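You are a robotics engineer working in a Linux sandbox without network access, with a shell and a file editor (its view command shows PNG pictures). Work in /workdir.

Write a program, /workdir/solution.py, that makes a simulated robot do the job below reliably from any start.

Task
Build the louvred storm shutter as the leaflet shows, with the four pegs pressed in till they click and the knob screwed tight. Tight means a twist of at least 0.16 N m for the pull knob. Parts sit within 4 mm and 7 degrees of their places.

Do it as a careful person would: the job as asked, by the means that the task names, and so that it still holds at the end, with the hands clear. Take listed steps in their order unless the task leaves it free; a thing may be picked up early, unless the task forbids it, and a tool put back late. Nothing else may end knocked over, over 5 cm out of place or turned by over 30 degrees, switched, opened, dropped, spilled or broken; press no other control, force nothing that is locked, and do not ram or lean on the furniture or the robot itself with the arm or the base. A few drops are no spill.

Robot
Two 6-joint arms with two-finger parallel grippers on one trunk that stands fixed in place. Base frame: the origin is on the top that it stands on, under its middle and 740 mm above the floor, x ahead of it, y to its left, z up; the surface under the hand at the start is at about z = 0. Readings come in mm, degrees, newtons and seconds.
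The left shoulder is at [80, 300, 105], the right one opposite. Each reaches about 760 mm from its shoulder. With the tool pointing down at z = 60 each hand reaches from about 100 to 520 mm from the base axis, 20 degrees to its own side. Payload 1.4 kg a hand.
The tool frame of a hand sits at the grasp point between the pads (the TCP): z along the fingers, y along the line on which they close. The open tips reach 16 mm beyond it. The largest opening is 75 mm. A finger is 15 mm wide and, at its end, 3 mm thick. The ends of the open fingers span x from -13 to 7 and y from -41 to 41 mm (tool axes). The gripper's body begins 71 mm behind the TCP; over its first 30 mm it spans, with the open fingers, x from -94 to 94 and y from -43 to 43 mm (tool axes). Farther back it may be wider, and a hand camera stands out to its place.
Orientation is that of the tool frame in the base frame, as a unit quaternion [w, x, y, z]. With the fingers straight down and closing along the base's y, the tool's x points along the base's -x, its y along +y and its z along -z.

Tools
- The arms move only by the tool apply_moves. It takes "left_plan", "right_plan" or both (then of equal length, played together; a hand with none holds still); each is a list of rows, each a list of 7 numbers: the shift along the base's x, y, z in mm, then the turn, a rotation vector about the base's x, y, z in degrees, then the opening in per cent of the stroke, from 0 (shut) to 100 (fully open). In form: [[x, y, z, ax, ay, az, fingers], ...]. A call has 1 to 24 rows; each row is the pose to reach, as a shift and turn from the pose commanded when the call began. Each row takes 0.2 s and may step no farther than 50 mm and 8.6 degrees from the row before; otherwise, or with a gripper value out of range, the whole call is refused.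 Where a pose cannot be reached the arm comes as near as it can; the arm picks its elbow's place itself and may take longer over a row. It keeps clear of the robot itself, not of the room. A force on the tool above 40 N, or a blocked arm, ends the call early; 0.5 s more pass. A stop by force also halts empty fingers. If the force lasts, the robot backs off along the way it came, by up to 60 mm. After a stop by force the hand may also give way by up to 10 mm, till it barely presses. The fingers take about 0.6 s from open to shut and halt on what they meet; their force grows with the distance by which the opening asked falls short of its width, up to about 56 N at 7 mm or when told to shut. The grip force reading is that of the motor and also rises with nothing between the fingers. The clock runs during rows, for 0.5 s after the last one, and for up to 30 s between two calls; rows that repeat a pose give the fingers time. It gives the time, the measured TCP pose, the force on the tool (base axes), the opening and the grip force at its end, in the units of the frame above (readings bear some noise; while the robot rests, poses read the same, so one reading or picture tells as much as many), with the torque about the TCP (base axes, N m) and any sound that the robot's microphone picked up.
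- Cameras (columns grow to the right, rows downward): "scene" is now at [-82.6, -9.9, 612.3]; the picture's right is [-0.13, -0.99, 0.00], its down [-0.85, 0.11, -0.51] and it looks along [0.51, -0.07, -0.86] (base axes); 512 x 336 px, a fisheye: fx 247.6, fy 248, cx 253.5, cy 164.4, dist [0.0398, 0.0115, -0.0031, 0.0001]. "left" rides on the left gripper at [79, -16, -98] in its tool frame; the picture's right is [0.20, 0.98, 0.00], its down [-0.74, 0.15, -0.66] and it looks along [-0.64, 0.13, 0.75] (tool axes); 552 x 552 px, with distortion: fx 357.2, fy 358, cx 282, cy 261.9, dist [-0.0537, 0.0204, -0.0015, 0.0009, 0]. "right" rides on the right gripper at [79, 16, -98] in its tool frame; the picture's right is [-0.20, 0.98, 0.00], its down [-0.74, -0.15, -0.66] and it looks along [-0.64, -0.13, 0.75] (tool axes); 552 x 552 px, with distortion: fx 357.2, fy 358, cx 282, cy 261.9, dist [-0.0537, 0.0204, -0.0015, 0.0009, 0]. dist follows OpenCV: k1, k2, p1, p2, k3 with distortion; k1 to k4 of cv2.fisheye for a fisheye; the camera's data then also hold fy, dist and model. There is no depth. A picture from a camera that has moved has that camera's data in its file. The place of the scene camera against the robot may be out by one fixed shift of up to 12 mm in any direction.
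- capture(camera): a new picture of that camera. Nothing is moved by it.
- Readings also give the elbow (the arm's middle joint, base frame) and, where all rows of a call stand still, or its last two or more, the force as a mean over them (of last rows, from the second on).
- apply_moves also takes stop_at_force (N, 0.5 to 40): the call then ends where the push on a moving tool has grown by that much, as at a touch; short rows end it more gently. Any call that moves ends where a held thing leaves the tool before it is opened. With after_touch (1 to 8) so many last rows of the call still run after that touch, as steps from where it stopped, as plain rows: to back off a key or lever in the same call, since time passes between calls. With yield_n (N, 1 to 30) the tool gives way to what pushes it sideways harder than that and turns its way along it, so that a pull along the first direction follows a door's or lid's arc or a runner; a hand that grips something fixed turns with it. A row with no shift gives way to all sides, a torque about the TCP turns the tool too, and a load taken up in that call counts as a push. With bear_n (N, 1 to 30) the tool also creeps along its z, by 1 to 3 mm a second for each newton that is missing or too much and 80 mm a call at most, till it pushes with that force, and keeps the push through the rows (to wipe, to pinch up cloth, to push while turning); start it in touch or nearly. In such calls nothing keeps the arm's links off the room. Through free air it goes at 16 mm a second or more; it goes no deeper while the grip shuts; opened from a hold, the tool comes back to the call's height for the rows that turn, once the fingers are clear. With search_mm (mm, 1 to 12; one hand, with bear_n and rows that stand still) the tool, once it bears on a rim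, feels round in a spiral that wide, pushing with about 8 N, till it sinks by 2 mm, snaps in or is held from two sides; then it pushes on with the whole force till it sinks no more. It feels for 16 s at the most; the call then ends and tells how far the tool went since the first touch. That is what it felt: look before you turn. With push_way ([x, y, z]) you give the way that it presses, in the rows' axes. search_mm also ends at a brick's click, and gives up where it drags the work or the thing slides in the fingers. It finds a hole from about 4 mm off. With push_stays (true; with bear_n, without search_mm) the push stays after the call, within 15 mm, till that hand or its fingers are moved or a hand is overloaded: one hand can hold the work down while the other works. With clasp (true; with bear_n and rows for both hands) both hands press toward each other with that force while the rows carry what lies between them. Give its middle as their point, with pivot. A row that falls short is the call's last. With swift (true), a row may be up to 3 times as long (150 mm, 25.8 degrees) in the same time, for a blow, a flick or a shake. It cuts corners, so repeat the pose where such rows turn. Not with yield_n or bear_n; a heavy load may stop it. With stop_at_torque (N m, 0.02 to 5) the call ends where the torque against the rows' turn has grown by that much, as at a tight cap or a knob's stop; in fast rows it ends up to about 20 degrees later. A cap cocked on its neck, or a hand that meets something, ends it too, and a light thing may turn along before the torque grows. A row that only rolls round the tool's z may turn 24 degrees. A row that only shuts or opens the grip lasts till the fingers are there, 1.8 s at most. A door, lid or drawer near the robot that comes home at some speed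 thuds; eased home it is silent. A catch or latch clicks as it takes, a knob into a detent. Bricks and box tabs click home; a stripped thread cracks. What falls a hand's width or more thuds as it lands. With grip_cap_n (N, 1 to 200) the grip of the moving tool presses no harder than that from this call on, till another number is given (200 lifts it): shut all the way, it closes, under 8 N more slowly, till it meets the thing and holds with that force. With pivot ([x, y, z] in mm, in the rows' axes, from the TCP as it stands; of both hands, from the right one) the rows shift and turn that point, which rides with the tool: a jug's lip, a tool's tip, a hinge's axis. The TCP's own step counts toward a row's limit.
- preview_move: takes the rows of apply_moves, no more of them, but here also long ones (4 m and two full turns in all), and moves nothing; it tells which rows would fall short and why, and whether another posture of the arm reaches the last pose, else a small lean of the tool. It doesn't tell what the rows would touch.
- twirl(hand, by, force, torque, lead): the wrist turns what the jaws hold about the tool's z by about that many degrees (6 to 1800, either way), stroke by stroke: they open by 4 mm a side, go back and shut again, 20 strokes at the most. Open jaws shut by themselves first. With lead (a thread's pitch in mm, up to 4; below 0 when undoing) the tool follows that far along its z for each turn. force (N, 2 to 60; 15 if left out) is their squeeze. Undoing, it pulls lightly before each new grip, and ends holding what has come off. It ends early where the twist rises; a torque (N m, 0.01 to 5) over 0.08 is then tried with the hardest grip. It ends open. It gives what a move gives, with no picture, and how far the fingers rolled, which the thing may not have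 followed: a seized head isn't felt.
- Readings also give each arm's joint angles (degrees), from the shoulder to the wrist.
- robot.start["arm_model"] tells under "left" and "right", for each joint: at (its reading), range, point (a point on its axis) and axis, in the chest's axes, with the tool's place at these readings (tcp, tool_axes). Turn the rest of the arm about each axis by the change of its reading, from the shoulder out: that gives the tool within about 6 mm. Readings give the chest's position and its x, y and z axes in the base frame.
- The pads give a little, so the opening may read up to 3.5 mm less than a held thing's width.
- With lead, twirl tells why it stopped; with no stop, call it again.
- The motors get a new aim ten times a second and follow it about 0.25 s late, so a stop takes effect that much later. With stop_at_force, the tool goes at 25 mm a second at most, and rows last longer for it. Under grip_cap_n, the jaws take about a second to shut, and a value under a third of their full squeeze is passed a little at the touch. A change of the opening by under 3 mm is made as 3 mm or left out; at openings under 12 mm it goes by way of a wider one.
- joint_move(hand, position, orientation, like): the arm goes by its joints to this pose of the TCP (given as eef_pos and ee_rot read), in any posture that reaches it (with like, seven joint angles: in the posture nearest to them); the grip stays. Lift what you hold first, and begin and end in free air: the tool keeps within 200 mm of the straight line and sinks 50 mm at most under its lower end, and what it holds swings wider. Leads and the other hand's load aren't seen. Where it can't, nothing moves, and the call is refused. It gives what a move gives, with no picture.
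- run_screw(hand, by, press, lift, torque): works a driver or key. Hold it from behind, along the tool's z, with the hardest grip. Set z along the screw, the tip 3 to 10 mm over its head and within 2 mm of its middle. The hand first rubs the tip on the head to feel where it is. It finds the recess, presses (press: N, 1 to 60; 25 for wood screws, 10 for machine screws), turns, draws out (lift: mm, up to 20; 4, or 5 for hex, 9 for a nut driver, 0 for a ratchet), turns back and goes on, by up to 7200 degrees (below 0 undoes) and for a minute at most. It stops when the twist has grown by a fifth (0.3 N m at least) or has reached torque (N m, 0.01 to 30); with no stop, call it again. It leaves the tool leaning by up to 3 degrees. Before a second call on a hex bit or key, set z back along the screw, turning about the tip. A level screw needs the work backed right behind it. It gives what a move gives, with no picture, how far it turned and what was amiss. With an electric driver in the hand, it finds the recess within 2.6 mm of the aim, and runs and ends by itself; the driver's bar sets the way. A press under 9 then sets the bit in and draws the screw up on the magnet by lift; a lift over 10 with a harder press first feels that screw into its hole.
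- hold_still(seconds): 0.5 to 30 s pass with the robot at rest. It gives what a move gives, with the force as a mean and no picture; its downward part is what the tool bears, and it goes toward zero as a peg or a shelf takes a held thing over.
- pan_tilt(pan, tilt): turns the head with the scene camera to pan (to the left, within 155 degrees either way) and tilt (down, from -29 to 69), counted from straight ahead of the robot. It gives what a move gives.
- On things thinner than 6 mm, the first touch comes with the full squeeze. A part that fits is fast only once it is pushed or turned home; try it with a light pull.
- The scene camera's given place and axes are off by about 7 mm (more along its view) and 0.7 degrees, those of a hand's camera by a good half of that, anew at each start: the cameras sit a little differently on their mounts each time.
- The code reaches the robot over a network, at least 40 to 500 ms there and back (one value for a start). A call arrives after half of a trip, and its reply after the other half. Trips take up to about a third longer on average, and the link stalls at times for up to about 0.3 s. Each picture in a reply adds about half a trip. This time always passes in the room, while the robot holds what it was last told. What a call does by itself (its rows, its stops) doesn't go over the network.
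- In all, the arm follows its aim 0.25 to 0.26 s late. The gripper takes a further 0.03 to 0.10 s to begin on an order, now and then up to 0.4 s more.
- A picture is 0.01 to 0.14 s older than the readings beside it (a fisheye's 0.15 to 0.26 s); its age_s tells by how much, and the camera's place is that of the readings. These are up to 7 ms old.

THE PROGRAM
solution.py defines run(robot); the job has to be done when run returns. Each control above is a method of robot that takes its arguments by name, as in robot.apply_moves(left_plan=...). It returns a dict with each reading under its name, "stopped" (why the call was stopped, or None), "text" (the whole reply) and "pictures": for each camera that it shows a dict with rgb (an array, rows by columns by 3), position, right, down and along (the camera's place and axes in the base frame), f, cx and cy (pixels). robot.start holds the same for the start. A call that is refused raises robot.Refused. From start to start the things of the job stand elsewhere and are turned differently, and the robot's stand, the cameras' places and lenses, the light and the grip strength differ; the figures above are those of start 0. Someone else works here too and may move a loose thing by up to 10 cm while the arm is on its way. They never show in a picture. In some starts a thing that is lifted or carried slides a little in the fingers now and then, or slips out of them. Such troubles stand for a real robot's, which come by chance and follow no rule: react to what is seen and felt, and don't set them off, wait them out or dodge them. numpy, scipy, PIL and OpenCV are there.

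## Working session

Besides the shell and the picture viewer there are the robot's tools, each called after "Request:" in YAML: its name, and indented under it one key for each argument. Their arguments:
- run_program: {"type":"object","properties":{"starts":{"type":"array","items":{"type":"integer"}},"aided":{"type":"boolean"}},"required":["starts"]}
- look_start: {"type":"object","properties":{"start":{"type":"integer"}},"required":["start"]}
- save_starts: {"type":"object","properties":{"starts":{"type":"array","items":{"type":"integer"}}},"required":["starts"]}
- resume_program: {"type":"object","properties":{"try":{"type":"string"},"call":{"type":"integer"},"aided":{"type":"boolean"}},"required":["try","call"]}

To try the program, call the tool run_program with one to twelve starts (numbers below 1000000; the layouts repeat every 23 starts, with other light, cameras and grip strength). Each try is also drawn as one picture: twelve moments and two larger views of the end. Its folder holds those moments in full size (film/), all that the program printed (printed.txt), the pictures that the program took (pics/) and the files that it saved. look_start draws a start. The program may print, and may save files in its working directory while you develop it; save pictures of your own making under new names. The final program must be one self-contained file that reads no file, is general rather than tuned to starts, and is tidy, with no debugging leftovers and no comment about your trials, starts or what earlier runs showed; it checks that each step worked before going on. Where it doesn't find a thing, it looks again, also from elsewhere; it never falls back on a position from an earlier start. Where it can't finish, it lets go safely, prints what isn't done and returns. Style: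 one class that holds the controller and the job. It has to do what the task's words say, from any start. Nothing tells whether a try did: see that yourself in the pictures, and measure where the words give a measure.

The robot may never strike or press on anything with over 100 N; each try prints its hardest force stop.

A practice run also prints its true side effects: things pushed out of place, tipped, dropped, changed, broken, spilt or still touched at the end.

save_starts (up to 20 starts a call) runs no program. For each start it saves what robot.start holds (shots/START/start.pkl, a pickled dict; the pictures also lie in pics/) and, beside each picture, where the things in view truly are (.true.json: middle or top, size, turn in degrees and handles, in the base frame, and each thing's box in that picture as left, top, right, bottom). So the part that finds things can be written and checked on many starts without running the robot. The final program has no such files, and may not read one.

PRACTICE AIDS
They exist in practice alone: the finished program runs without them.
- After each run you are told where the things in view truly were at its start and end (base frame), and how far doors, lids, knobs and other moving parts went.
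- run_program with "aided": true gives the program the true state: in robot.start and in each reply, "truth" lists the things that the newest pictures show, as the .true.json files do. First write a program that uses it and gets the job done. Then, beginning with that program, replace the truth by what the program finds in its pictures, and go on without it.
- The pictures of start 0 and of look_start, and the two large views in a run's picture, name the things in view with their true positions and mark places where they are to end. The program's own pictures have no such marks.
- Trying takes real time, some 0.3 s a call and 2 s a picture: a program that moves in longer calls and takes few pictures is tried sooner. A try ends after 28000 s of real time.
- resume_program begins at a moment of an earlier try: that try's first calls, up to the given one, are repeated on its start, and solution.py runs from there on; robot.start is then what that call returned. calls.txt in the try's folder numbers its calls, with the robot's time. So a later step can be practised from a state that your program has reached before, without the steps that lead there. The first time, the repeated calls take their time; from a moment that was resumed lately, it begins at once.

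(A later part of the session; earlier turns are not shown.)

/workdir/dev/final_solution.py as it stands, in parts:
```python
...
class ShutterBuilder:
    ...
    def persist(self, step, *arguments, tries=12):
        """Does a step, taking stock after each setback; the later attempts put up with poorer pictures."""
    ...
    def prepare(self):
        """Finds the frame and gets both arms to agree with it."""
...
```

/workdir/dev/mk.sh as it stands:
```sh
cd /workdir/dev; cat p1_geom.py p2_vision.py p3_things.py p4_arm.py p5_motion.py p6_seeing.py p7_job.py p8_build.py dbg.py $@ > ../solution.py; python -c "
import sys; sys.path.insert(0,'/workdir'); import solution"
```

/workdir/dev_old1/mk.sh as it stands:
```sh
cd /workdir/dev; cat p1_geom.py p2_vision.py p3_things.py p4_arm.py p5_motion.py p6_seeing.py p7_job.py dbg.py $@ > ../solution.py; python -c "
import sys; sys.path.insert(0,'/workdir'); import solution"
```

Request:
run_program:
  starts: [156,157,158,159,160,161,162,163,164,165,166,173]

```text
start 156: the program ran to its end; ended at 1770 s after 1386 calls; force stops 0; side effects: none; picture: runs/059_start156/film.png
truly, at the start (base frame, mm): louvre slat middle [215.0, 189.0, 29.0], turned -90.0 degrees; louvre slat middle [215.0, 158.0, 29.0], turned -90.0 degrees; louvre slat middle [215.0, 127.0, 29.0], turned -90.0 degrees; louvre slat middle [215.0, 96.0, 29.0], turned -90.0 degrees; louvre slat middle [215.0, 65.0, 29.0], turned -90.0 degrees; louvre slat middle [215.0, 34.0, 29.0], turned -90.0 degrees; louvre slat middle [215.0, 3.0, 29.0], turned -90.0 degrees; cover strip middle [320.0, -477.0, 14.0], turned 179.0 degrees; cover strip middle [590.0, -597.0, 6.0], turned 84.0 degrees; shutter peg middle [184.0,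 -574.0, 8.0], turned 123.0 degrees; shutter peg middle [227.0, -736.0, 8.0], turned 34.0 degrees; shutter peg middle [484.0, -425.0, 8.0], turned 58.0 degrees; pull knob middle [51.0, -536.0, 14.0], turned 81.0 degrees; shutter frame middle [313.0, -260.0, 30.0], turned -90.0 degrees; bead rest middle [360.0, -536.0, 7.0], turned -85.0 degrees; slat holder middle [215.0, 96.0, 11.0], turned -90.0 degrees
truly, at the end (base frame, mm): louvre slat middle [311.0, -362.0, 23.0], turned -91.0 degrees; louvre slat middle [314.0, -328.0, 23.0], turned -91.0 degrees; louvre slat middle [314.0, -294.0, 23.0], turned -91.0 degrees; louvre slat middle [313.0, -260.0, 23.0], turned -91.0 degrees; louvre slat middle [313.0, -226.0, 23.0], turned -91.0 degrees; louvre slat middle [314.0, -192.0, 23.0], turned -91.0 degrees; louvre slat middle [315.0, -158.0, 23.0], turned -91.0 degrees; cover strip middle [403.0, -260.0, 48.0], turned -91.0 degrees; cover strip middle [224.0, -258.0, 48.0], turned -90.0 degrees; shutter peg middle [404.0, -125.0, 48.0], turned 143.0 degrees; shutter peg middle [225.0, -123.0, 48.0], turned 133.0 degrees; shutter peg middle [401.0, -396.0, 48.0], turned -139.0 degrees; pull knob middle [315.0, -101.0, 64.0], turned 135.0 degrees
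Setback: the peg has not clicked.
Setback: the peg has not clicked.
The shutter is built.

start 157: the program ran to its end; ended at 2386 s after 1633 calls; force stops 0; side effects: none; picture: runs/059_start157/film.png
truly, at the start (base frame, mm): louvre slat middle [159.0, 156.0, 29.0], turned -78.0 degrees; louvre slat middle [166.0, 125.0, 29.0], turned -78.0 degrees; louvre slat middle [172.0, 95.0, 29.0], turned -78.0 degrees; louvre slat middle [178.0, 65.0, 29.0], turned -78.0 degrees; louvre slat middle [185.0, 34.0, 29.0], turned -78.0 degrees; louvre slat middle [191.0, 4.0, 29.0], turned -78.0 degrees; louvre slat middle [198.0, -26.0, 29.0], turned -78.0 degrees; cover strip middle [297.0, -502.0, 20.0], turned 173.0 degrees; cover strip middle [338.0, -562.0, 20.0], turned 0.0 degrees; shutter peg middle [81.0, -633.0, 8.0], turned -47.0 degrees; shutter peg middle [150.0, -575.0, 8.0], turned -136.0 degrees; shutter peg middle [484.0, -629.0, 8.0], turned -73.0 degrees; shutter peg middle [468.0, -424.0, 8.0], turned -47.0 degrees; pull knob middle [538.0, -596.0, 14.0], turned -79.0 degrees; peg block middle [293.0, -645.0, 11.0], turned -90.0 degrees; bead rest middle [338.0, -535.0, 7.0], turned -90.0 degrees
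truly, at the end (base frame, mm): louvre slat middle [315.0, -361.0, 23.0], turned 90.0 degrees; louvre slat middle [314.0, -327.0, 23.0], turned 90.0 degrees; louvre slat middle [314.0, -293.0, 23.0], turned -90.0 degrees; louvre slat middle [315.0, -259.0, 23.0], turned 90.0 degrees; louvre slat middle [315.0, -225.0, 23.0], turned -90.0 degrees; louvre slat middle [314.0, -191.0, 23.0], turned -90.0 degrees; louvre slat middle [313.0, -157.0, 23.0], turned -90.0 degrees; cover strip middle [403.0, -259.0, 48.0], turned -90.0 degrees; cover strip middle [225.0, -258.0, 48.0], turned 90.0 degrees; shutter peg middle [403.0, -123.0, 49.0], turned 135.0 degrees; pull knob middle [314.0, -100.0, 64.0], turned -82.0 degrees
Setback: the peg is not where it was.
Setback: the peg is not where it was.
The shutter is built.

start 158: the program ran to its end; ended at 2210 s after 1572 calls; force stops 0; side effects: none; picture: runs/059_start158/film.png
truly, at the start (base frame, mm): louvre slat middle [209.0, 464.0, 29.0], turned -67.0 degrees; louvre slat middle [221.0, 435.0, 29.0], turned -67.0 degrees; louvre slat middle [233.0, 407.0, 29.0], turned -67.0 degrees; louvre slat middle [245.0, 378.0, 29.0], turned -67.0 degrees; louvre slat middle [257.0, 349.0, 29.0], turned -67.0 degrees; louvre slat middle [269.0, 321.0, 29.0], turned -67.0 degrees; louvre slat middle [281.0, 292.0, 29.0], turned -67.0 degrees; cover strip middle [271.0, -211.0, 20.0], turned -3.0 degrees; cover strip middle [269.0, -265.0, 20.0], turned -3.0 degrees; shutter peg middle [274.0, -417.0, 8.0], turned -62.0 degrees; shutter peg middle [145.0, -93.0, 8.0], turned -105.0 degrees; shutter peg middle [103.0, -433.0, 8.0], turned -162.0 degrees; peg block middle [293.0, -345.0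, 11.0], turned -90.0 degrees; bead rest middle [270.0, -238.0, 7.0], turned -93.0 degrees; slat holder middle [245.0, 378.0, 11.0], turned -67.0 degrees; shutter frame middle [313.0, 40.0, 30.0], turned -90.0 degrees
truly, at the end (base frame, mm): louvre slat middle [315.0, -62.0, 23.0], turned -90.0 degrees; louvre slat middle [314.0, -28.0, 23.0], turned -90.0 degrees; louvre slat middle [314.0, 6.0, 23.0], turned -90.0 degrees; louvre slat middle [313.0, 40.0, 23.0], turned -90.0 degrees; louvre slat middle [313.0, 74.0, 23.0], turned -90.0 degrees; louvre slat middle [314.0, 108.0, 23.0], turned -90.0 degrees; louvre slat middle [313.0, 142.0, 23.0], turned -90.0 degrees; cover strip middle [402.0, 40.0, 48.0], turned 90.0 degrees; cover strip middle [225.0, 41.0, 48.0], turned 90.0 degrees; shutter peg middle [225.0, 176.0, 48.0], turned -139.0 degrees; shutter peg middle [403.0, 176.0, 48.0], turned -113.0 degrees; pull knob middle [314.0, 199.0, 64.0], turned 77.0 degrees
Setback: the peg is not where it was.
Setback: the peg is not where it was.
The shutter is built.

start 159: the program ran to its end; ended at 2217 s after 1693 calls; force stops 0; side effects: none; picture: runs/059_start159/film.png
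truly, at the start (base frame, mm): louvre slat middle [256.0, 147.0, 29.0], turned -129.0 degrees; louvre slat middle [237.0, 123.0, 29.0], turned -129.0 degrees; louvre slat middle [217.0, 99.0, 29.0], turned -129.0 degrees; louvre slat middle [198.0, 75.0, 29.0], turned -129.0 degrees; louvre slat middle [178.0, 51.0, 29.0], turned -129.0 degrees; louvre slat middle [159.0, 27.0, 29.0], turned -129.0 degrees; louvre slat middle [139.0, 3.0, 29.0], turned -129.0 degrees; cover strip middle [433.0, -571.0, 20.0], turned -179.0 degrees; cover strip middle [236.0, -772.0, 6.0], turned -151.0 degrees; shutter peg middle [119.0, -571.0, 8.0], turned -125.0 degrees; shutter peg middle [446.0, -665.0, 8.0], turned -137.0 degrees; pull knob middle [538.0, -427.0, 14.0], turned -160.0 degrees; peg block middle [293.0, -645.0, 11.0], turned -90.0 degrees; bead rest middle [338.0, -535.0, 7.0], turned -89.0 degrees; slat holder middle [198.0, 75.0, 11.0], turned -129.0 degrees; paint tin middle [738.0, 290.0, 53.0], turned -80.0 degrees
truly, at the end (base frame, mm): louvre slat middle [314.0, -361.0, 23.0], turned -90.0 degrees; louvre slat middle [313.0, -327.0, 23.0], turned -90.0 degrees; louvre slat middle [313.0, -293.0, 23.0], turned 90.0 degrees; louvre slat middle [313.0, -259.0, 23.0], turned 90.0 degrees; louvre slat middle [313.0, -225.0, 23.0], turned 90.0 degrees; louvre slat middle [313.0, -191.0, 23.0], turned 90.0 degrees; louvre slat middle [315.0, -157.0, 23.0], turned 90.0 degrees; cover strip middle [403.0, -259.0, 48.0], turned -90.0 degrees; cover strip middle [225.0, -259.0, 48.0], turned 90.0 degrees; shutter peg middle [225.0, -395.0, 48.0], turned 106.0 degrees; pull knob middle [314.0, -101.0, 64.0], turned 60.0 degrees
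Setback: the right arm was stopped: stopped in row 8 (right hand): the held thing left the tool; the commanded pose is now the measured one.
Setback: the right camera does not make out the slat in the hand.
Setback: the right camera does not make out the slat in the hand.
Setback: the right camera does not make out the slat in the hand.
The shutter is built.

start 160: the program ran to its end; ended at 2425 s after 1554 calls; force stops 0; side effects: none; picture: runs/059_start160/film.png
truly, at the start (base frame, mm): louvre slat middle [347.0, 382.0, 29.0], turned -65.0 degrees; louvre slat middle [360.0, 354.0, 29.0], turned -65.0 degrees; louvre slat middle [373.0, 325.0, 29.0], turned -65.0 degrees; louvre slat middle [386.0, 297.0, 29.0], turned -65.0 degrees; louvre slat middle [399.0, 269.0, 29.0], turned -65.0 degrees; louvre slat middle [412.0, 241.0, 29.0], turned -65.0 degrees; louvre slat middle [425.0, 213.0, 29.0], turned -65.0 degrees; cover strip middle [298.0, -281.0, 18.0], turned 173.0 degrees; cover strip middle [338.0, -362.0, 20.0], turned 0.0 degrees; shutter peg middle [424.0, -569.0, 8.0], turned -175.0 degrees; shutter peg middle [555.0, -390.0, 8.0], turned -141.0 degrees; pull knob middle [614.0, -411.0, 14.0], turned -43.0 degrees; slat holder middle [386.0, 297.0, 11.0], turned -65.0 degrees; peg block middle [293.0, -445.0, 11.0], turned -90.0 degrees; bead rest middle [338.0, -335.0, 7.0], turned -90.0 degrees; shutter frame middle [313.0, -60.0, 30.0], turned -90.0 degrees
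truly, at the end (base frame, mm): louvre slat middle [315.0, -161.0, 23.0], turned -90.0 degrees; louvre slat middle [314.0, -127.0, 23.0], turned -90.0 degrees; louvre slat middle [313.0, -93.0, 23.0], turned -90.0 degrees; louvre slat middle [314.0, -59.0, 23.0], turned -90.0 degrees; louvre slat middle [314.0, -25.0, 23.0], turned -90.0 degrees; louvre slat middle [313.0, 9.0, 23.0], turned -90.0 degrees; louvre slat middle [313.0, 43.0, 23.0], turned -90.0 degrees; cover strip middle [225.0, -60.0, 48.0], turned -90.0 degrees; cover strip middle [402.0, -60.0, 48.0], turned 90.0 degrees; shutter peg middle [402.0, 77.0, 48.0], turned 177.0 degrees; shutter peg middle [224.0, 76.0, 48.0], turned -44.0 degrees; pull knob middle [313.0, 99.0, 64.0], turned -55.0 degrees
The shutter is built.

start 161: the program ran to its end; ended at 2154 s after 2092 calls; force stops 0; side effects: none; picture: runs/059_start161/film.png
truly, at the start (base frame, mm): louvre slat middle [305.0, 366.0, 29.0], turned -96.0 degrees; louvre slat middle [302.0, 335.0, 29.0], turned -96.0 degrees; louvre slat middle [299.0, 304.0, 29.0], turned -96.0 degrees; louvre slat middle [295.0, 273.0, 29.0], turned -96.0 degrees; louvre slat middle [292.0, 242.0, 29.0], turned -96.0 degrees; louvre slat middle [289.0, 211.0, 29.0], turned -96.0 degrees; louvre slat middle [286.0, 181.0, 29.0], turned -96.0 degrees; cover strip middle [295.0, -289.0, 20.0], turned 1.0 degrees; cover strip middle [296.0, -343.0, 20.0], turned 1.0 degrees; shutter peg middle [480.0, -382.0, 8.0], turned 97.0 degrees; shutter peg middle [29.0, -166.0, 8.0], turned -167.0 degrees; shutter peg middle [143.0, -530.0, 8.0], turned 126.0 degrees; shutter peg middle [502.0, -162.0, 8.0], turned 72.0 degrees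; pull knob middle [543.0, -330.0, 14.0], turned -124.0 degrees; slat holder middle [295.0, 273.0, 11.0], turned -96.0 degrees; bead rest middle [295.0, -316.0, 7.0], turned -89.0 degrees
truly, at the end (base frame, mm): louvre slat middle [314.0, -162.0, 23.0], turned -90.0 degrees; louvre slat middle [313.0, -128.0, 23.0], turned -90.0 degrees; louvre slat middle [314.0, -94.0, 23.0], turned -90.0 degrees; louvre slat middle [314.0, -60.0, 23.0], turned -90.0 degrees; louvre slat middle [313.0, -26.0, 23.0], turned -90.0 degrees; louvre slat middle [314.0, 8.0, 23.0], turned -90.0 degrees; louvre slat middle [315.0, 42.0, 23.0], turned -90.0 degrees; cover strip middle [225.0, -60.0, 48.0], turned 90.0 degrees; cover strip middle [402.0, -61.0, 48.0], turned 90.0 degrees; shutter peg middle [225.0, 76.0, 48.0], turned -133.0 degrees; shutter peg middle [403.0, 76.0, 48.0], turned -155.0 degrees; pull knob middle [314.0, 99.0, 64.0], turned 119.0 degrees
Setback: the right arm was stopped: out of reach.
Setback: the peg is not where it was.
The shutter is built.

start 162: the program ran to its end; ended at 2037 s after 1817 calls; force stops 0; side effects: none; picture: runs/059_start162/film.png
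truly, at the start (base frame, mm): louvre slat middle [252.0, 67.0, 29.0], turned -124.0 degrees; louvre slat middle [235.0, 41.0, 29.0], turned -124.0 degrees; louvre slat middle [218.0, 15.0, 29.0], turned -124.0 degrees; louvre slat middle [200.0, -10.0, 29.0], turned -124.0 degrees; louvre slat middle [183.0, -36.0, 29.0], turned -124.0 degrees; louvre slat middle [166.0, -62.0, 29.0], turned -124.0 degrees; louvre slat middle [148.0, -87.0, 29.0], turned -124.0 degrees; cover strip middle [320.0, -596.0, 20.0], turned -1.0 degrees; cover strip middle [320.0, -650.0, 20.0], turned -1.0 degrees; shutter peg middle [126.0, -512.0, 8.0], turned 44.0 degrees; shutter peg middle [673.0, -615.0, 8.0], turned -38.0 degrees; shutter peg middle [217.0, -848.0, 8.0], turned -97.0 degrees; pull knob middle [407.0, -836.0, 14.0], turned -120.0 degrees; shutter frame middle [313.0, -360.0, 30.0], turned -90.0 degrees; leaflet middle [631.0, -238.0, 133.0], turned -85.0 degrees; paint tin middle [738.0, 190.0, 53.0], turned -80.0 degrees
truly, at the end (base frame, mm): louvre slat middle [314.0, -461.0, 23.0], turned -90.0 degrees; louvre slat middle [313.0, -427.0, 23.0], turned 90.0 degrees; louvre slat middle [313.0, -393.0, 23.0], turned 90.0 degrees; louvre slat middle [314.0, -359.0, 23.0], turned 90.0 degrees; louvre slat middle [314.0, -325.0, 23.0], turned 90.0 degrees; louvre slat middle [313.0, -291.0, 23.0], turned 90.0 degrees; louvre slat middle [313.0, -257.0, 23.0], turned 90.0 degrees; cover strip middle [403.0, -359.0, 48.0], turned -90.0 degrees; cover strip middle [225.0, -359.0, 48.0], turned -90.0 degrees; pull knob middle [314.0, -200.0, 64.0], turned -36.0 degrees
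Setback: the right arm was stopped: stopped in row 7 (right hand): the held thing left the tool; the commanded pose is now the measured one.
The shutter is built.

start 163: the program ran to its end; ended at 1822 s after 1471 calls; force stops 0; side effects: none; picture: runs/059_start163/film.png
truly, at the start (base frame, mm): louvre slat middle [342.0, 171.0, 29.0], turned -89.0 degrees; louvre slat middle [343.0, 140.0, 29.0], turned -89.0 degrees; louvre slat middle [344.0, 109.0, 29.0], turned -89.0 degrees; louvre slat middle [344.0, 78.0, 29.0], turned -89.0 degrees; louvre slat middle [345.0, 47.0, 29.0], turned -89.0 degrees; louvre slat middle [346.0, 16.0, 29.0], turned -89.0 degrees; louvre slat middle [347.0, -15.0, 29.0], turned -89.0 degrees; cover strip middle [225.0, -487.0, 19.0], turned 4.0 degrees; cover strip middle [372.0, -541.0, 20.0], turned 3.0 degrees; shutter peg middle [494.0, -449.0, 8.0], turned 87.0 degrees; shutter peg middle [75.0, -593.0, 8.0], turned -169.0 degrees; pull knob middle [494.0, -327.0, 14.0], turned 3.0 degrees; shutter frame middle [313.0, -260.0, 30.0], turned -90.0 degrees; slat holder middle [344.0, 78.0, 11.0], turned -89.0 degrees; bead rest middle [338.0, -535.0, 7.0], turned -90.0 degrees; leaflet middle [705.0, -276.0, 133.0], turned -101.0 degrees
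truly, at the end (base frame, mm): louvre slat middle [313.0, -362.0, 23.0], turned -90.0 degrees; louvre slat middle [312.0, -328.0, 23.0], turned -90.0 degrees; louvre slat middle [314.0, -294.0, 23.0], turned -90.0 degrees; louvre slat middle [313.0, -260.0, 23.0], turned -90.0 degrees; louvre slat middle [314.0, -226.0, 23.0], turned -90.0 degrees; louvre slat middle [313.0, -192.0, 23.0], turned -90.0 degrees; louvre slat middle [314.0, -158.0, 23.0], turned -90.0 degrees; cover strip middle [402.0, -261.0, 48.0], turned 90.0 degrees; cover strip middle [225.0, -259.0, 48.0], turned 90.0 degrees; shutter peg middle [225.0, -396.0, 48.0], turned 101.0 degrees; shutter peg middle [225.0, -124.0, 48.0], turned 29.0 degrees; pull knob middle [314.0, -101.0, 64.0], turned -171.0 degrees
Setback: the cover strip is not where it was.
Setback: the right hand missed the cover strip.
Setback: the peg is not where it was.
The shutter is built.

start 164: the program ran to its end; ended at 519 s after 237 calls; force stops 0; side effects: none; picture: runs/059_start164/film.png
truly, at the start (base frame, mm): louvre slat middle [350.0, 198.0, 29.0], turned -84.0 degrees; louvre slat middle [353.0, 167.0, 29.0], turned -84.0 degrees; louvre slat middle [357.0, 136.0, 29.0], turned -84.0 degrees; louvre slat middle [360.0, 105.0, 29.0], turned -84.0 degrees; louvre slat middle [364.0, 74.0, 29.0], turned -84.0 degrees; louvre slat middle [367.0, 44.0, 29.0], turned -84.0 degrees; louvre slat middle [371.0, 13.0, 29.0], turned -84.0 degrees; cover strip middle [520.0, -281.0, 6.0], turned -82.0 degrees; cover strip middle [361.0, -545.0, 20.0], turned -1.0 degrees; shutter peg middle [84.0, -520.0, 8.0], turned 175.0 degrees; shutter peg middle [110.0, -451.0, 8.0],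 turned -53.0 degrees; shutter peg middle [58.0, -653.0, 8.0], turned -26.0 degrees; pull knob middle [433.0, -683.0, 14.0], turned 72.0 degrees; shutter frame middle [313.0, -260.0, 30.0], turned -90.0 degrees; slat holder middle [360.0, 105.0, 11.0], turned -84.0 degrees; bead rest middle [361.0, -518.0, 7.0], turned -91.0 degrees
truly, at the end (base frame, mm): louvre slat middle [350.0, 198.0, 29.0], turned -84.0 degrees; louvre slat middle [353.0, 167.0, 29.0], turned -84.0 degrees; louvre slat middle [357.0, 136.0, 29.0], turned -84.0 degrees; louvre slat middle [334.0, -271.0, 31.0], turned 0.0 degrees; louvre slat middle [314.0, -226.0, 23.0], turned -90.0 degrees; louvre slat middle [314.0, -192.0, 23.0], turned -90.0 degrees; louvre slat middle [313.0, -158.0, 23.0], turned -90.0 degrees; cover strip middle [520.0, -281.0, 6.0], turned -82.0 degrees; cover strip middle [361.0, -545.0, 20.0], turned -1.0 degrees; pull knob middle [433.0, -683.0, 14.0], turned 72.0 degrees
Setback: the slat is not in its seat.
Setback: no hand can bring a slat to its seat.
Setback: no hand can bring a slat to its seat.
Setback: no hand can bring a slat to its seat.
Setback: no hand can bring a slat to its seat.
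Setback: no hand can bring a slat to its seat.
Setback: no hand can bring a slat to its seat.
Setback: no hand can bring a slat to its seat.
Setback: no hand can bring a slat to its seat.
Setback: no hand can bring a slat to its seat.
Setback: no hand can bring a slat to its seat.
Setback: no hand can bring a slat to its seat.
Not done, as no hand can bring a slat to its seat: slat 4, slat 5, slat 6, slat 7, cover strip 1, cover strip 2, peg 1, peg 2, peg 3, peg 4, knob.

start 165: the program ran to its end; ended at 1774 s after 1308 calls; force stops 0; side effects: none; picture: runs/059_start165/film.png
truly, at the start (base frame, mm): louvre slat middle [269.0, 191.0, 29.0], turned -74.0 degrees; louvre slat middle [278.0, 161.0, 29.0], turned -74.0 degrees; louvre slat middle [287.0, 132.0, 29.0], turned -74.0 degrees; louvre slat middle [296.0, 102.0, 29.0], turned -74.0 degrees; louvre slat middle [304.0, 72.0, 29.0], turned -74.0 degrees; louvre slat middle [313.0, 43.0, 29.0], turned -74.0 degrees; louvre slat middle [322.0, 13.0, 29.0], turned -74.0 degrees; cover strip middle [188.0, -491.0, 16.0], turned -5.0 degrees; cover strip middle [338.0, -562.0, 20.0], turned 0.0 degrees; shutter peg middle [412.0, -743.0, 8.0], turned -43.0 degrees; shutter peg middle [558.0, -669.0, 8.0], turned 18.0 degrees; shutter peg middle [154.0, -558.0, 8.0], turned 150.0 degrees; pull knob middle [555.0, -426.0, 14.0], turned -77.0 degrees; peg block middle [293.0, -645.0, 11.0], turned -90.0 degrees; bead rest middle [338.0, -535.0, 7.0], turned -90.0 degrees; slat holder middle [296.0, 102.0, 11.0], turned -74.0 degrees
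truly, at the end (base frame, mm): louvre slat middle [314.0, -361.0, 23.0], turned -90.0 degrees; louvre slat middle [313.0, -327.0, 23.0], turned -90.0 degrees; louvre slat middle [312.0, -293.0, 23.0], turned -90.0 degrees; louvre slat middle [312.0, -259.0, 23.0], turned -90.0 degrees; louvre slat middle [312.0, -225.0, 23.0], turned -90.0 degrees; louvre slat middle [313.0, -191.0, 23.0], turned -90.0 degrees; louvre slat middle [311.0, -157.0, 23.0], turned -90.0 degrees; cover strip middle [402.0, -259.0, 48.0], turned -90.0 degrees; cover strip middle [225.0, -261.0, 48.0], turned 90.0 degrees; shutter peg middle [225.0, -396.0, 48.0], turned 17.0 degrees; pull knob middle [313.0, -100.0, 64.0], turned -104.0 degrees
The shutter is built.

start 166: the program ran to its end; ended at 1837 s after 1475 calls; force stops 0; side effects: none; picture: runs/059_start166/film.png
truly, at the start (base frame, mm): louvre slat middle [273.0, 200.0, 29.0], turned -113.0 degrees; louvre slat middle [261.0, 171.0, 29.0], turned -113.0 degrees; louvre slat middle [249.0, 143.0, 29.0], turned -113.0 degrees; louvre slat middle [237.0, 114.0, 29.0], turned -113.0 degrees; louvre slat middle [225.0, 86.0, 29.0], turned -113.0 degrees; louvre slat middle [212.0, 57.0, 29.0], turned -113.0 degrees; louvre slat middle [200.0, 29.0, 29.0], turned -113.0 degrees; cover strip middle [339.0, -494.0, 20.0], turned -173.0 degrees; cover strip middle [376.0, -564.0, 20.0], turned 11.0 degrees; shutter peg middle [42.0, -477.0, 8.0], turned -128.0 degrees; shutter peg middle [54.0, -586.0, 8.0], turned -74.0 degrees; shutter frame middle [313.0, -260.0, 30.0], turned -90.0 degrees; leaflet middle [654.0, -377.0, 133.0], turned -84.0 degrees; slat holder middle [237.0, 114.0, 11.0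], turned -113.0 degrees; bead rest middle [371.0, -537.0, 7.0], turned -79.0 degrees; paint tin middle [738.0, 290.0, 53.0], turned -80.0 degrees
truly, at the end (base frame, mm): louvre slat middle [313.0, -362.0, 23.0], turned -90.0 degrees; louvre slat middle [314.0, -328.0, 23.0], turned -90.0 degrees; louvre slat middle [314.0, -294.0, 23.0], turned -90.0 degrees; louvre slat middle [312.0, -260.0, 23.0], turned -90.0 degrees; louvre slat middle [313.0, -226.0, 23.0], turned -90.0 degrees; louvre slat middle [314.0, -192.0, 23.0], turned -90.0 degrees; louvre slat middle [313.0, -158.0, 23.0], turned -90.0 degrees; cover strip middle [402.0, -260.0, 48.0], turned -90.0 degrees; cover strip middle [225.0, -260.0, 48.0], turned 90.0 degrees; pull knob middle [313.0, -101.0, 64.0], turned 34.0 degrees
The shutter is built.

start 173: the program ran to its end; ended at 2315 s after 2778 calls; force stops 0; side effects: none; picture: runs/059_start173/film.png
truly, at the start (base frame, mm): louvre slat middle [376.0, 482.0, 29.0], turned -79.0 degrees; louvre slat middle [382.0, 451.0, 29.0], turned -79.0 degrees; louvre slat middle [388.0, 421.0, 29.0], turned -79.0 degrees; louvre slat middle [394.0, 390.0, 29.0], turned -79.0 degrees; louvre slat middle [399.0, 360.0, 29.0], turned -79.0 degrees; louvre slat middle [405.0, 329.0, 29.0], turned -79.0 degrees; louvre slat middle [411.0, 299.0, 29.0], turned -79.0 degrees; cover strip middle [338.0, -208.0, 20.0], turned 0.0 degrees; cover strip middle [338.0, -262.0, 20.0], turned 0.0 degrees; shutter peg middle [565.0, -306.0, 8.0], turned -106.0 degrees; shutter peg middle [545.0, -237.0, 8.0], turned 46.0 degrees; shutter peg middle [519.0, -131.0, 8.0], turned 69.0 degrees; shutter peg middle [48.0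, -143.0, 8.0], turned -112.0 degrees; pull knob middle [350.0, -469.0, 14.0], turned 147.0 degrees; slat holder middle [394.0, 390.0, 11.0], turned -79.0 degrees; bead rest middle [338.0, -235.0, 7.0], turned -90.0 degrees
truly, at the end (base frame, mm): louvre slat middle [313.0, -62.0, 23.0], turned -90.0 degrees; louvre slat middle [312.0, -28.0, 23.0], turned -90.0 degrees; louvre slat middle [314.0, 6.0, 23.0], turned -90.0 degrees; louvre slat middle [313.0, 40.0, 23.0], turned -90.0 degrees; louvre slat middle [313.0, 74.0, 23.0], turned -90.0 degrees; louvre slat middle [313.0, 108.0, 23.0], turned -90.0 degrees; louvre slat middle [315.0, 142.0, 23.0], turned -90.0 degrees; cover strip middle [402.0, 39.0, 48.0], turned 90.0 degrees; cover strip middle [225.0, 40.0, 48.0], turned 90.0 degrees; shutter peg middle [403.0, 175.0, 48.0], turned 152.0 degrees; shutter peg middle [225.0, 176.0, 48.0], turned -124.0 degrees; pull knob middle [314.0, 198.0, 64.0], turned 104.0 degrees
Setback: the peg does not line up.
Setback: the peg does not line up.
Setback: the peg does not line up.
Setback: the peg does not line up.
Setback: the peg does not line up.
Setback: the peg does not line up.
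The shutter is built.
```

View /workdir/runs/059_start164/film.png

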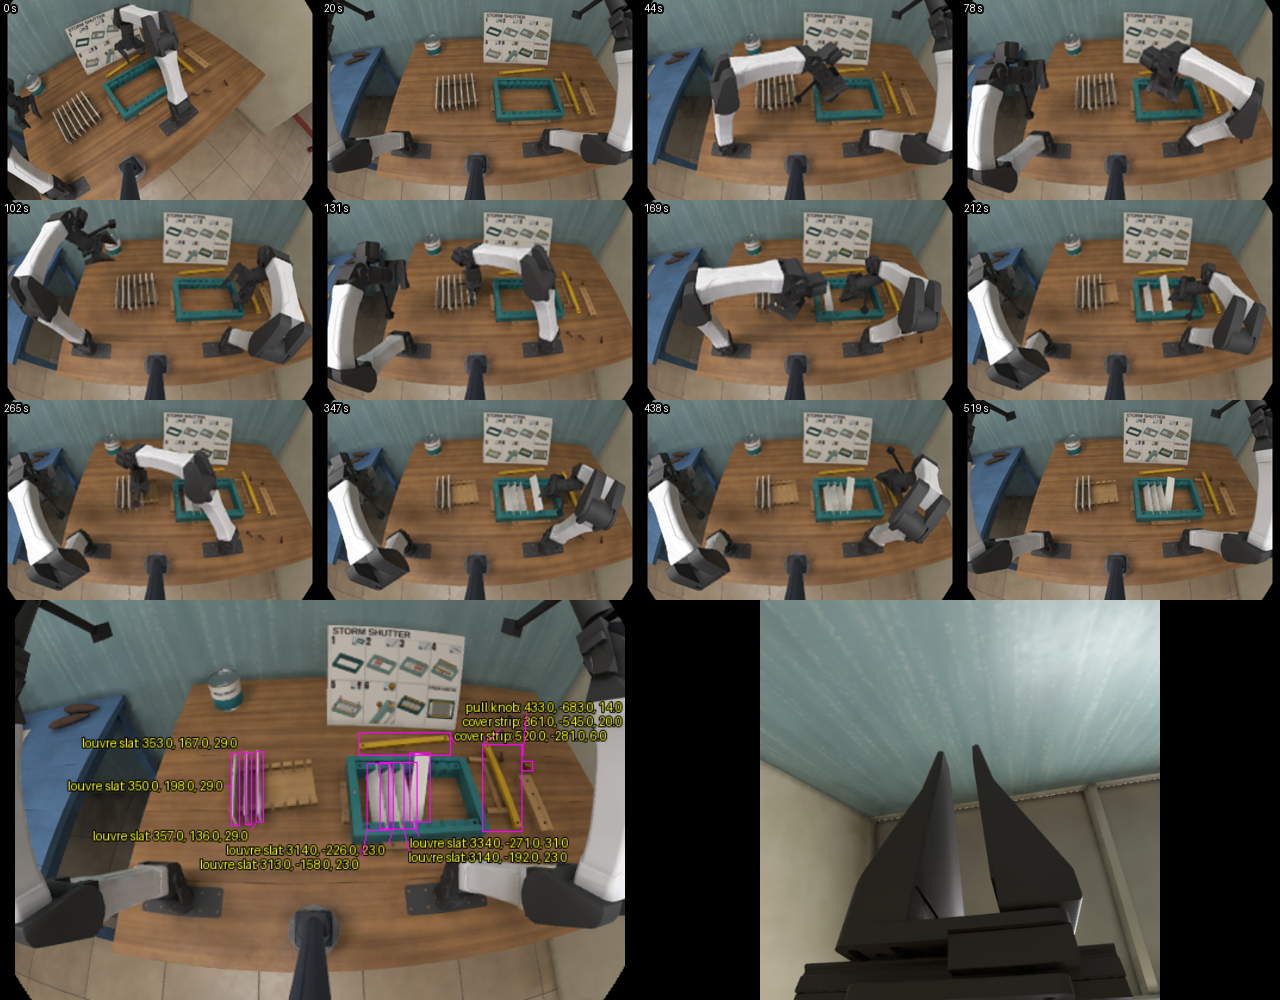

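```bash
cd /workdir/dev; cp ../solution.py final_059.py; tail -75 ../runs/059_start164/calls.txt | awk '{printf "%s:%s:%s ", $1,$2,substr($4,1,7)}'; echo; ls ../runs/059_start164/pics | grep png | sort -n | tail -22 | tr '\n' ' '; cat ps.py; cat p2c.py; cat x24.py; cat xa.py
```

```text
163:335.3:preview 164:335.9:preview 165:341.4:apply_m 166:341.9:capture 167:344.8:apply_m 168:346.7:apply_m 169:349.6:apply_m 170:352.2:apply_m 171:352.7:capture 172:356.7:apply_m 173:357.1:capture 174:359.3:apply_m 175:359.7:capture 176:362.1:apply_m 177:364.0:apply_m 178:366.7:apply_m 179:369.3:apply_m 180:369.8:capture 181:372.8:apply_m 182:374.5:apply_m 183:377.2:apply_m 184:377.6:capture 185:378.6:preview 186:383.9:apply_m 187:384.5:capture 188:385.3:preview 189:387.7:apply_m 190:388.1:capture 191:389.3:preview 192:395.1:apply_m 193:399.8:apply_m 194:403.2:apply_m 195:403.7:capture 196:404.8:preview 197:407.2:apply_m 198:407.6:capture 199:414.6:preview 200:420.3:apply_m 201:425.8:apply_m 202:426.2:capture 203:429.0:preview 204:432.2:apply_m 205:432.7:capture 206:435.6:preview 207:438.1:apply_m 208:438.5:capture 209:441.5:preview 210:446.4:apply_m 211:446.8:capture 212:449.7:preview 213:454.5:apply_m 214:454.9:capture 215:457.9:preview 216:460.6:apply_m 217:461.0:capture 218:464.2:preview 219:469.2:apply_m 220:469.6:capture 221:472.6:preview 222:477.5:apply_m 223:478.0:capture 224:481.1:preview 225:483.9:apply_m 226:484.3:capture 227:487.3:preview 228:492.3:apply_m 229:492.8:capture 230:496.5:preview 231:501.3:apply_m 232:501.7:capture 233:505.3:preview 234:510.2:apply_m 235:510.8:preview 236:516.0:apply_m 237:519.3:apply_m 
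197_right.png 202_right.png 208_right.png 210_right.png 212_right.png 218_right.png 222_right.png 225_right.png 229_right.png 234_right.png 237_right.png 242_right.png 245_right.png 249_right.png 252_right.png 255_right.png 258_right.png 262_right.png 265_right.png 268_right.png 272_right.png 275_right.png import sys,glob,os,cv2,numpy as np
run,lo,hi=sys.argv[1],int(sys.argv[2]),int(sys.argv[3]); cols=int(sys.argv[4]); sc=float(sys.argv[5]); step=int(sys.argv[6]) if len(sys.argv)>6 else 1
fs=sorted(glob.glob(f'/workdir/runs/{run}/pics/*.png'),key=lambda f:int(os.path.basename(f).split('_')[0]))
fs=[f for f in fs if lo<=int(os.path.basename(f).split('_')[0])<=hi][::step]
ims=[]
for f in fs:
    im=cv2.imread(f)
    if 'scene' in f: im=cv2.copyMakeBorder(im,108,108,20,20,0)
    else: im=im[::-1,::-1].copy()
    im=cv2.resize(im,None,fx=sc,fy=sc,interpolation=cv2.INTER_AREA); cv2.putText(im,os.path.basename(f)[:-4],(4,18),0,.6,(0,255,255),2); ims.append(im)
while len(ims)%cols: ims.append(0*ims[0])
cv2.imwrite('/workdir/v/a.png',np.vstack([np.hstack(ims[i:i+cols]) for i in range(0,len(ims),cols)])); print(len(fs))
import sys,glob,os
run=sys.argv[1]; calls=[l.split() for l in open(f'/workdir/runs/{run}/calls.txt') if 'capture' in l]
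fs=sorted(glob.glob(f'/workdir/runs/{run}/pics/*.png'),key=lambda f:int(os.path.basename(f).split('_')[0])); fs=[f for f in fs if not os.path.basename(f).startswith('000')]
print(len(calls),len(fs))
for c,f in zip(calls,fs):
    if os.path.basename(f).split('_')[0] in sys.argv[2:]: print(os.path.basename(f),c[:2])
class Dev(Dev):
    def build(s):
        for arm in s.arms: s.reset_aim(arm)
        for arm in s.arms: s.grip(arm, 75)
        picture = s.overview(); s.find_room(picture); s.scene_error = s.find_frame(picture); s.lay_out_seats()
        s.slots = [np.eye(4)]
        s.things += [Thing(HOLDER, shift(HOLD[:2] + [0]) @ turn(Z * (HOLD[2] + 90)))]
        s.frame.shape = Kind('frame', 1, 'teal', [box([-115, 115], [-170, 170], [0, RAIL_TOP])], step=3.0)
        for arm in s.arms: s.persist(s.calibrate, arm)
        s.frame.shape = FRAME
        for seat in s.seats[:DONE]:
            seat.part = Thing(seat.kind, seat.home); seat.part.sure = seat.part.real = seat.done = True; s.things.append(seat.part)
        s.survey()
        for seat in s.seats:
            if not seat.done: s.persist(s.fill, seat, tries=10); break
DONE=12; HOLD=[198,75,-129]
```

```bash
cd /workdir/dev; ls ../runs/059_start164/pics | grep png | sort -n | tr '\n' ' '; python ps.py 059_start164 150 229 4 0.62
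```

```text
000_left.png 000_right.png 000_scene.png 012_scene.png 018_left.png 025_left.png 028_left.png 038_right.png 042_right.png 048_right.png 052_left.png 056_left.png 065_right.png 068_right.png 075_right.png 081_right.png 088_right.png 093_right.png 098_left.png 107_right.png 110_right.png 119_right.png 124_right.png 131_right.png 136_right.png 139_left.png 149_right.png 151_right.png 160_right.png 165_right.png 172_right.png 177_right.png 180_left.png 187_right.png 189_right.png 197_right.png 202_right.png 208_right.png 210_right.png 212_right.png 218_right.png 222_right.png 225_right.png 229_right.png 234_right.png 237_right.png 242_right.png 245_right.png 249_right.png 252_right.png 255_right.png 258_right.png 262_right.png 265_right.png 268_right.png 272_right.png 275_right.png 17
```

View /workdir/v/a.png

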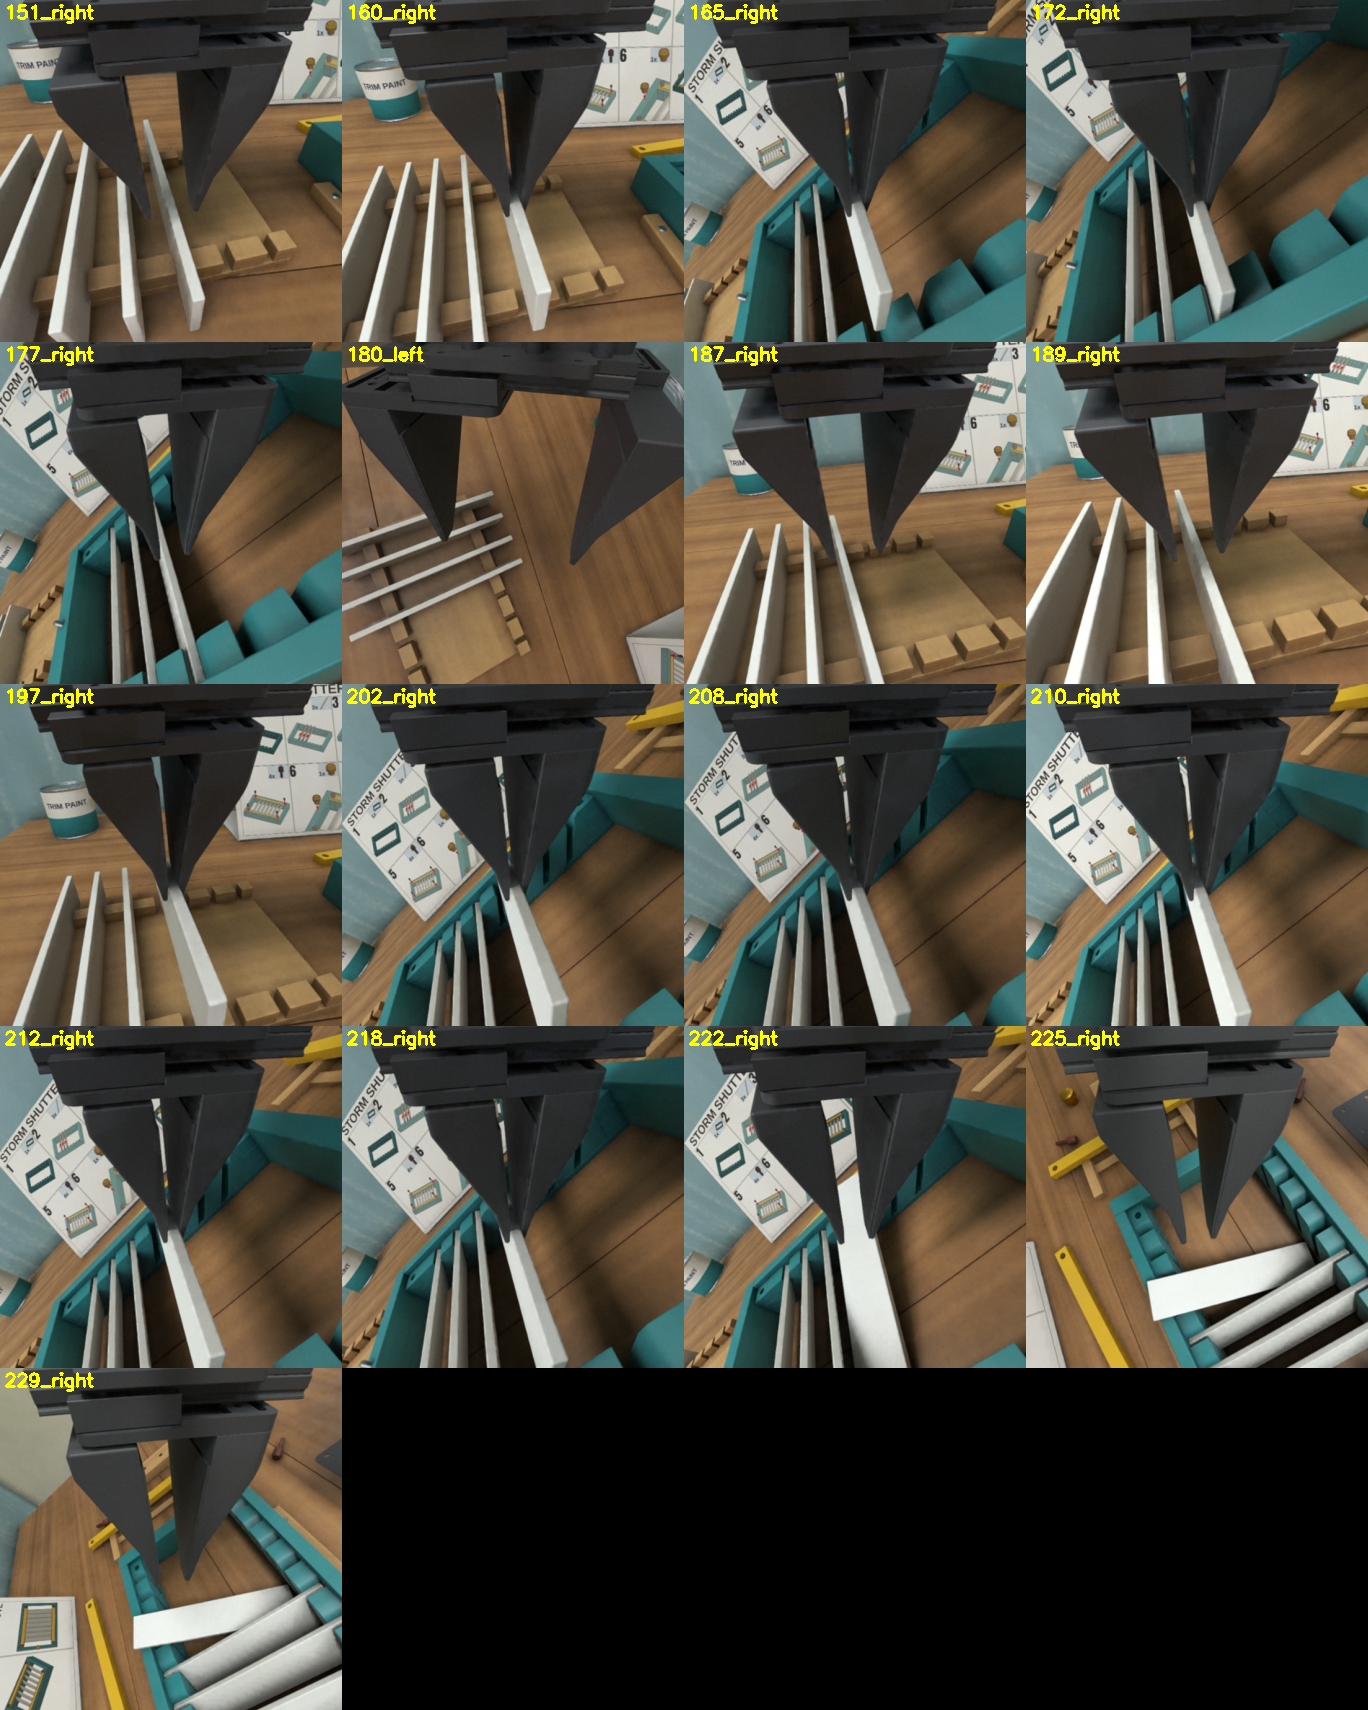

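```bash
cd /workdir/dev; cat > x30.py <<'E'
class Dev(Dev):
    def build(s):
        s.prepare()
        for seat in s.seats[:5]: s.persist(s.fill, seat, tries=2)
E
sh mk.sh x30.py; head -3 ../runs/059_start164/calls.txt
```

```text
1 0.9 s joint_move
2 2.1 s joint_move
3 7.2 s apply_moves
```

Request:
resume_program:
  try: "059_start164"
  call: 0

```text
refused: call: 1 to 237 in that try
```

Request:
resume_program:
  try: "059_start164"
  call: 1

```text
start 164: the program ran to its end; ended at 518 s after 257 calls; force stops 0; side effects: none; picture: runs/060_start164/film.png
truly, at the start (base frame, mm): louvre slat middle [350.0, 198.0, 29.0], turned -84.0 degrees; louvre slat middle [353.0, 167.0, 29.0], turned -84.0 degrees; louvre slat middle [357.0, 136.0, 29.0], turned -84.0 degrees; louvre slat middle [360.0, 105.0, 29.0], turned -84.0 degrees; louvre slat middle [364.0, 74.0, 29.0], turned -84.0 degrees; louvre slat middle [367.0, 44.0, 29.0], turned -84.0 degrees; louvre slat middle [371.0, 13.0, 29.0], turned -84.0 degrees; cover strip middle [520.0, -281.0, 6.0], turned -82.0 degrees; cover strip middle [361.0, -545.0, 20.0], turned -1.0 degrees; shutter peg middle [84.0, -520.0, 8.0], turned 175.0 degrees; shutter peg middle [110.0, -451.0, 8.0], turned -53.0 degrees; shutter peg middle [58.0, -653.0, 8.0], turned -26.0 degrees; pull knob middle [433.0, -683.0, 14.0], turned 72.0 degrees; shutter frame middle [313.0, -260.0, 30.0], turned -90.0 degrees; slat holder middle [360.0, 105.0, 11.0], turned -84.0 degrees; bead rest middle [361.0, -518.0, 7.0], turned -91.0 degrees
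truly, at the end (base frame, mm): louvre slat middle [350.0, 198.0, 29.0], turned -84.0 degrees; louvre slat middle [353.0, 167.0, 29.0], turned -84.0 degrees; louvre slat middle [311.0, -294.0, 23.0], turned -90.0 degrees; louvre slat middle [313.0, -260.0, 23.0], turned -90.0 degrees; louvre slat middle [314.0, -226.0, 23.0], turned -90.0 degrees; louvre slat middle [313.0, -192.0, 23.0], turned -90.0 degrees; louvre slat middle [312.0, -158.0, 24.0], turned -90.0 degrees; cover strip middle [520.0, -281.0, 6.0], turned -82.0 degrees; cover strip middle [361.0, -545.0, 20.0], turned -1.0 degrees; shutter peg middle [472.0, -601.0, 8.0], turned -23.0 degrees; shutter peg middle [84.0, -520.0, 8.0], turned 175.0 degrees; shutter peg middle [58.0, -653.0, 8.0], turned -26.0 degrees; shutter frame middle [312.0, -260.0, 30.0], turned -90.0 degrees; bead rest middle [361.0, -518.0, 7.0], turned -91.0 degrees; peg block middle [293.0, -645.0, 11.0], turned -90.0 degrees; slat holder middle [360.0, 105.0, 11.0], turned -84.0 degrees
l141
slat 5 t404 call197
END t 517.0
```

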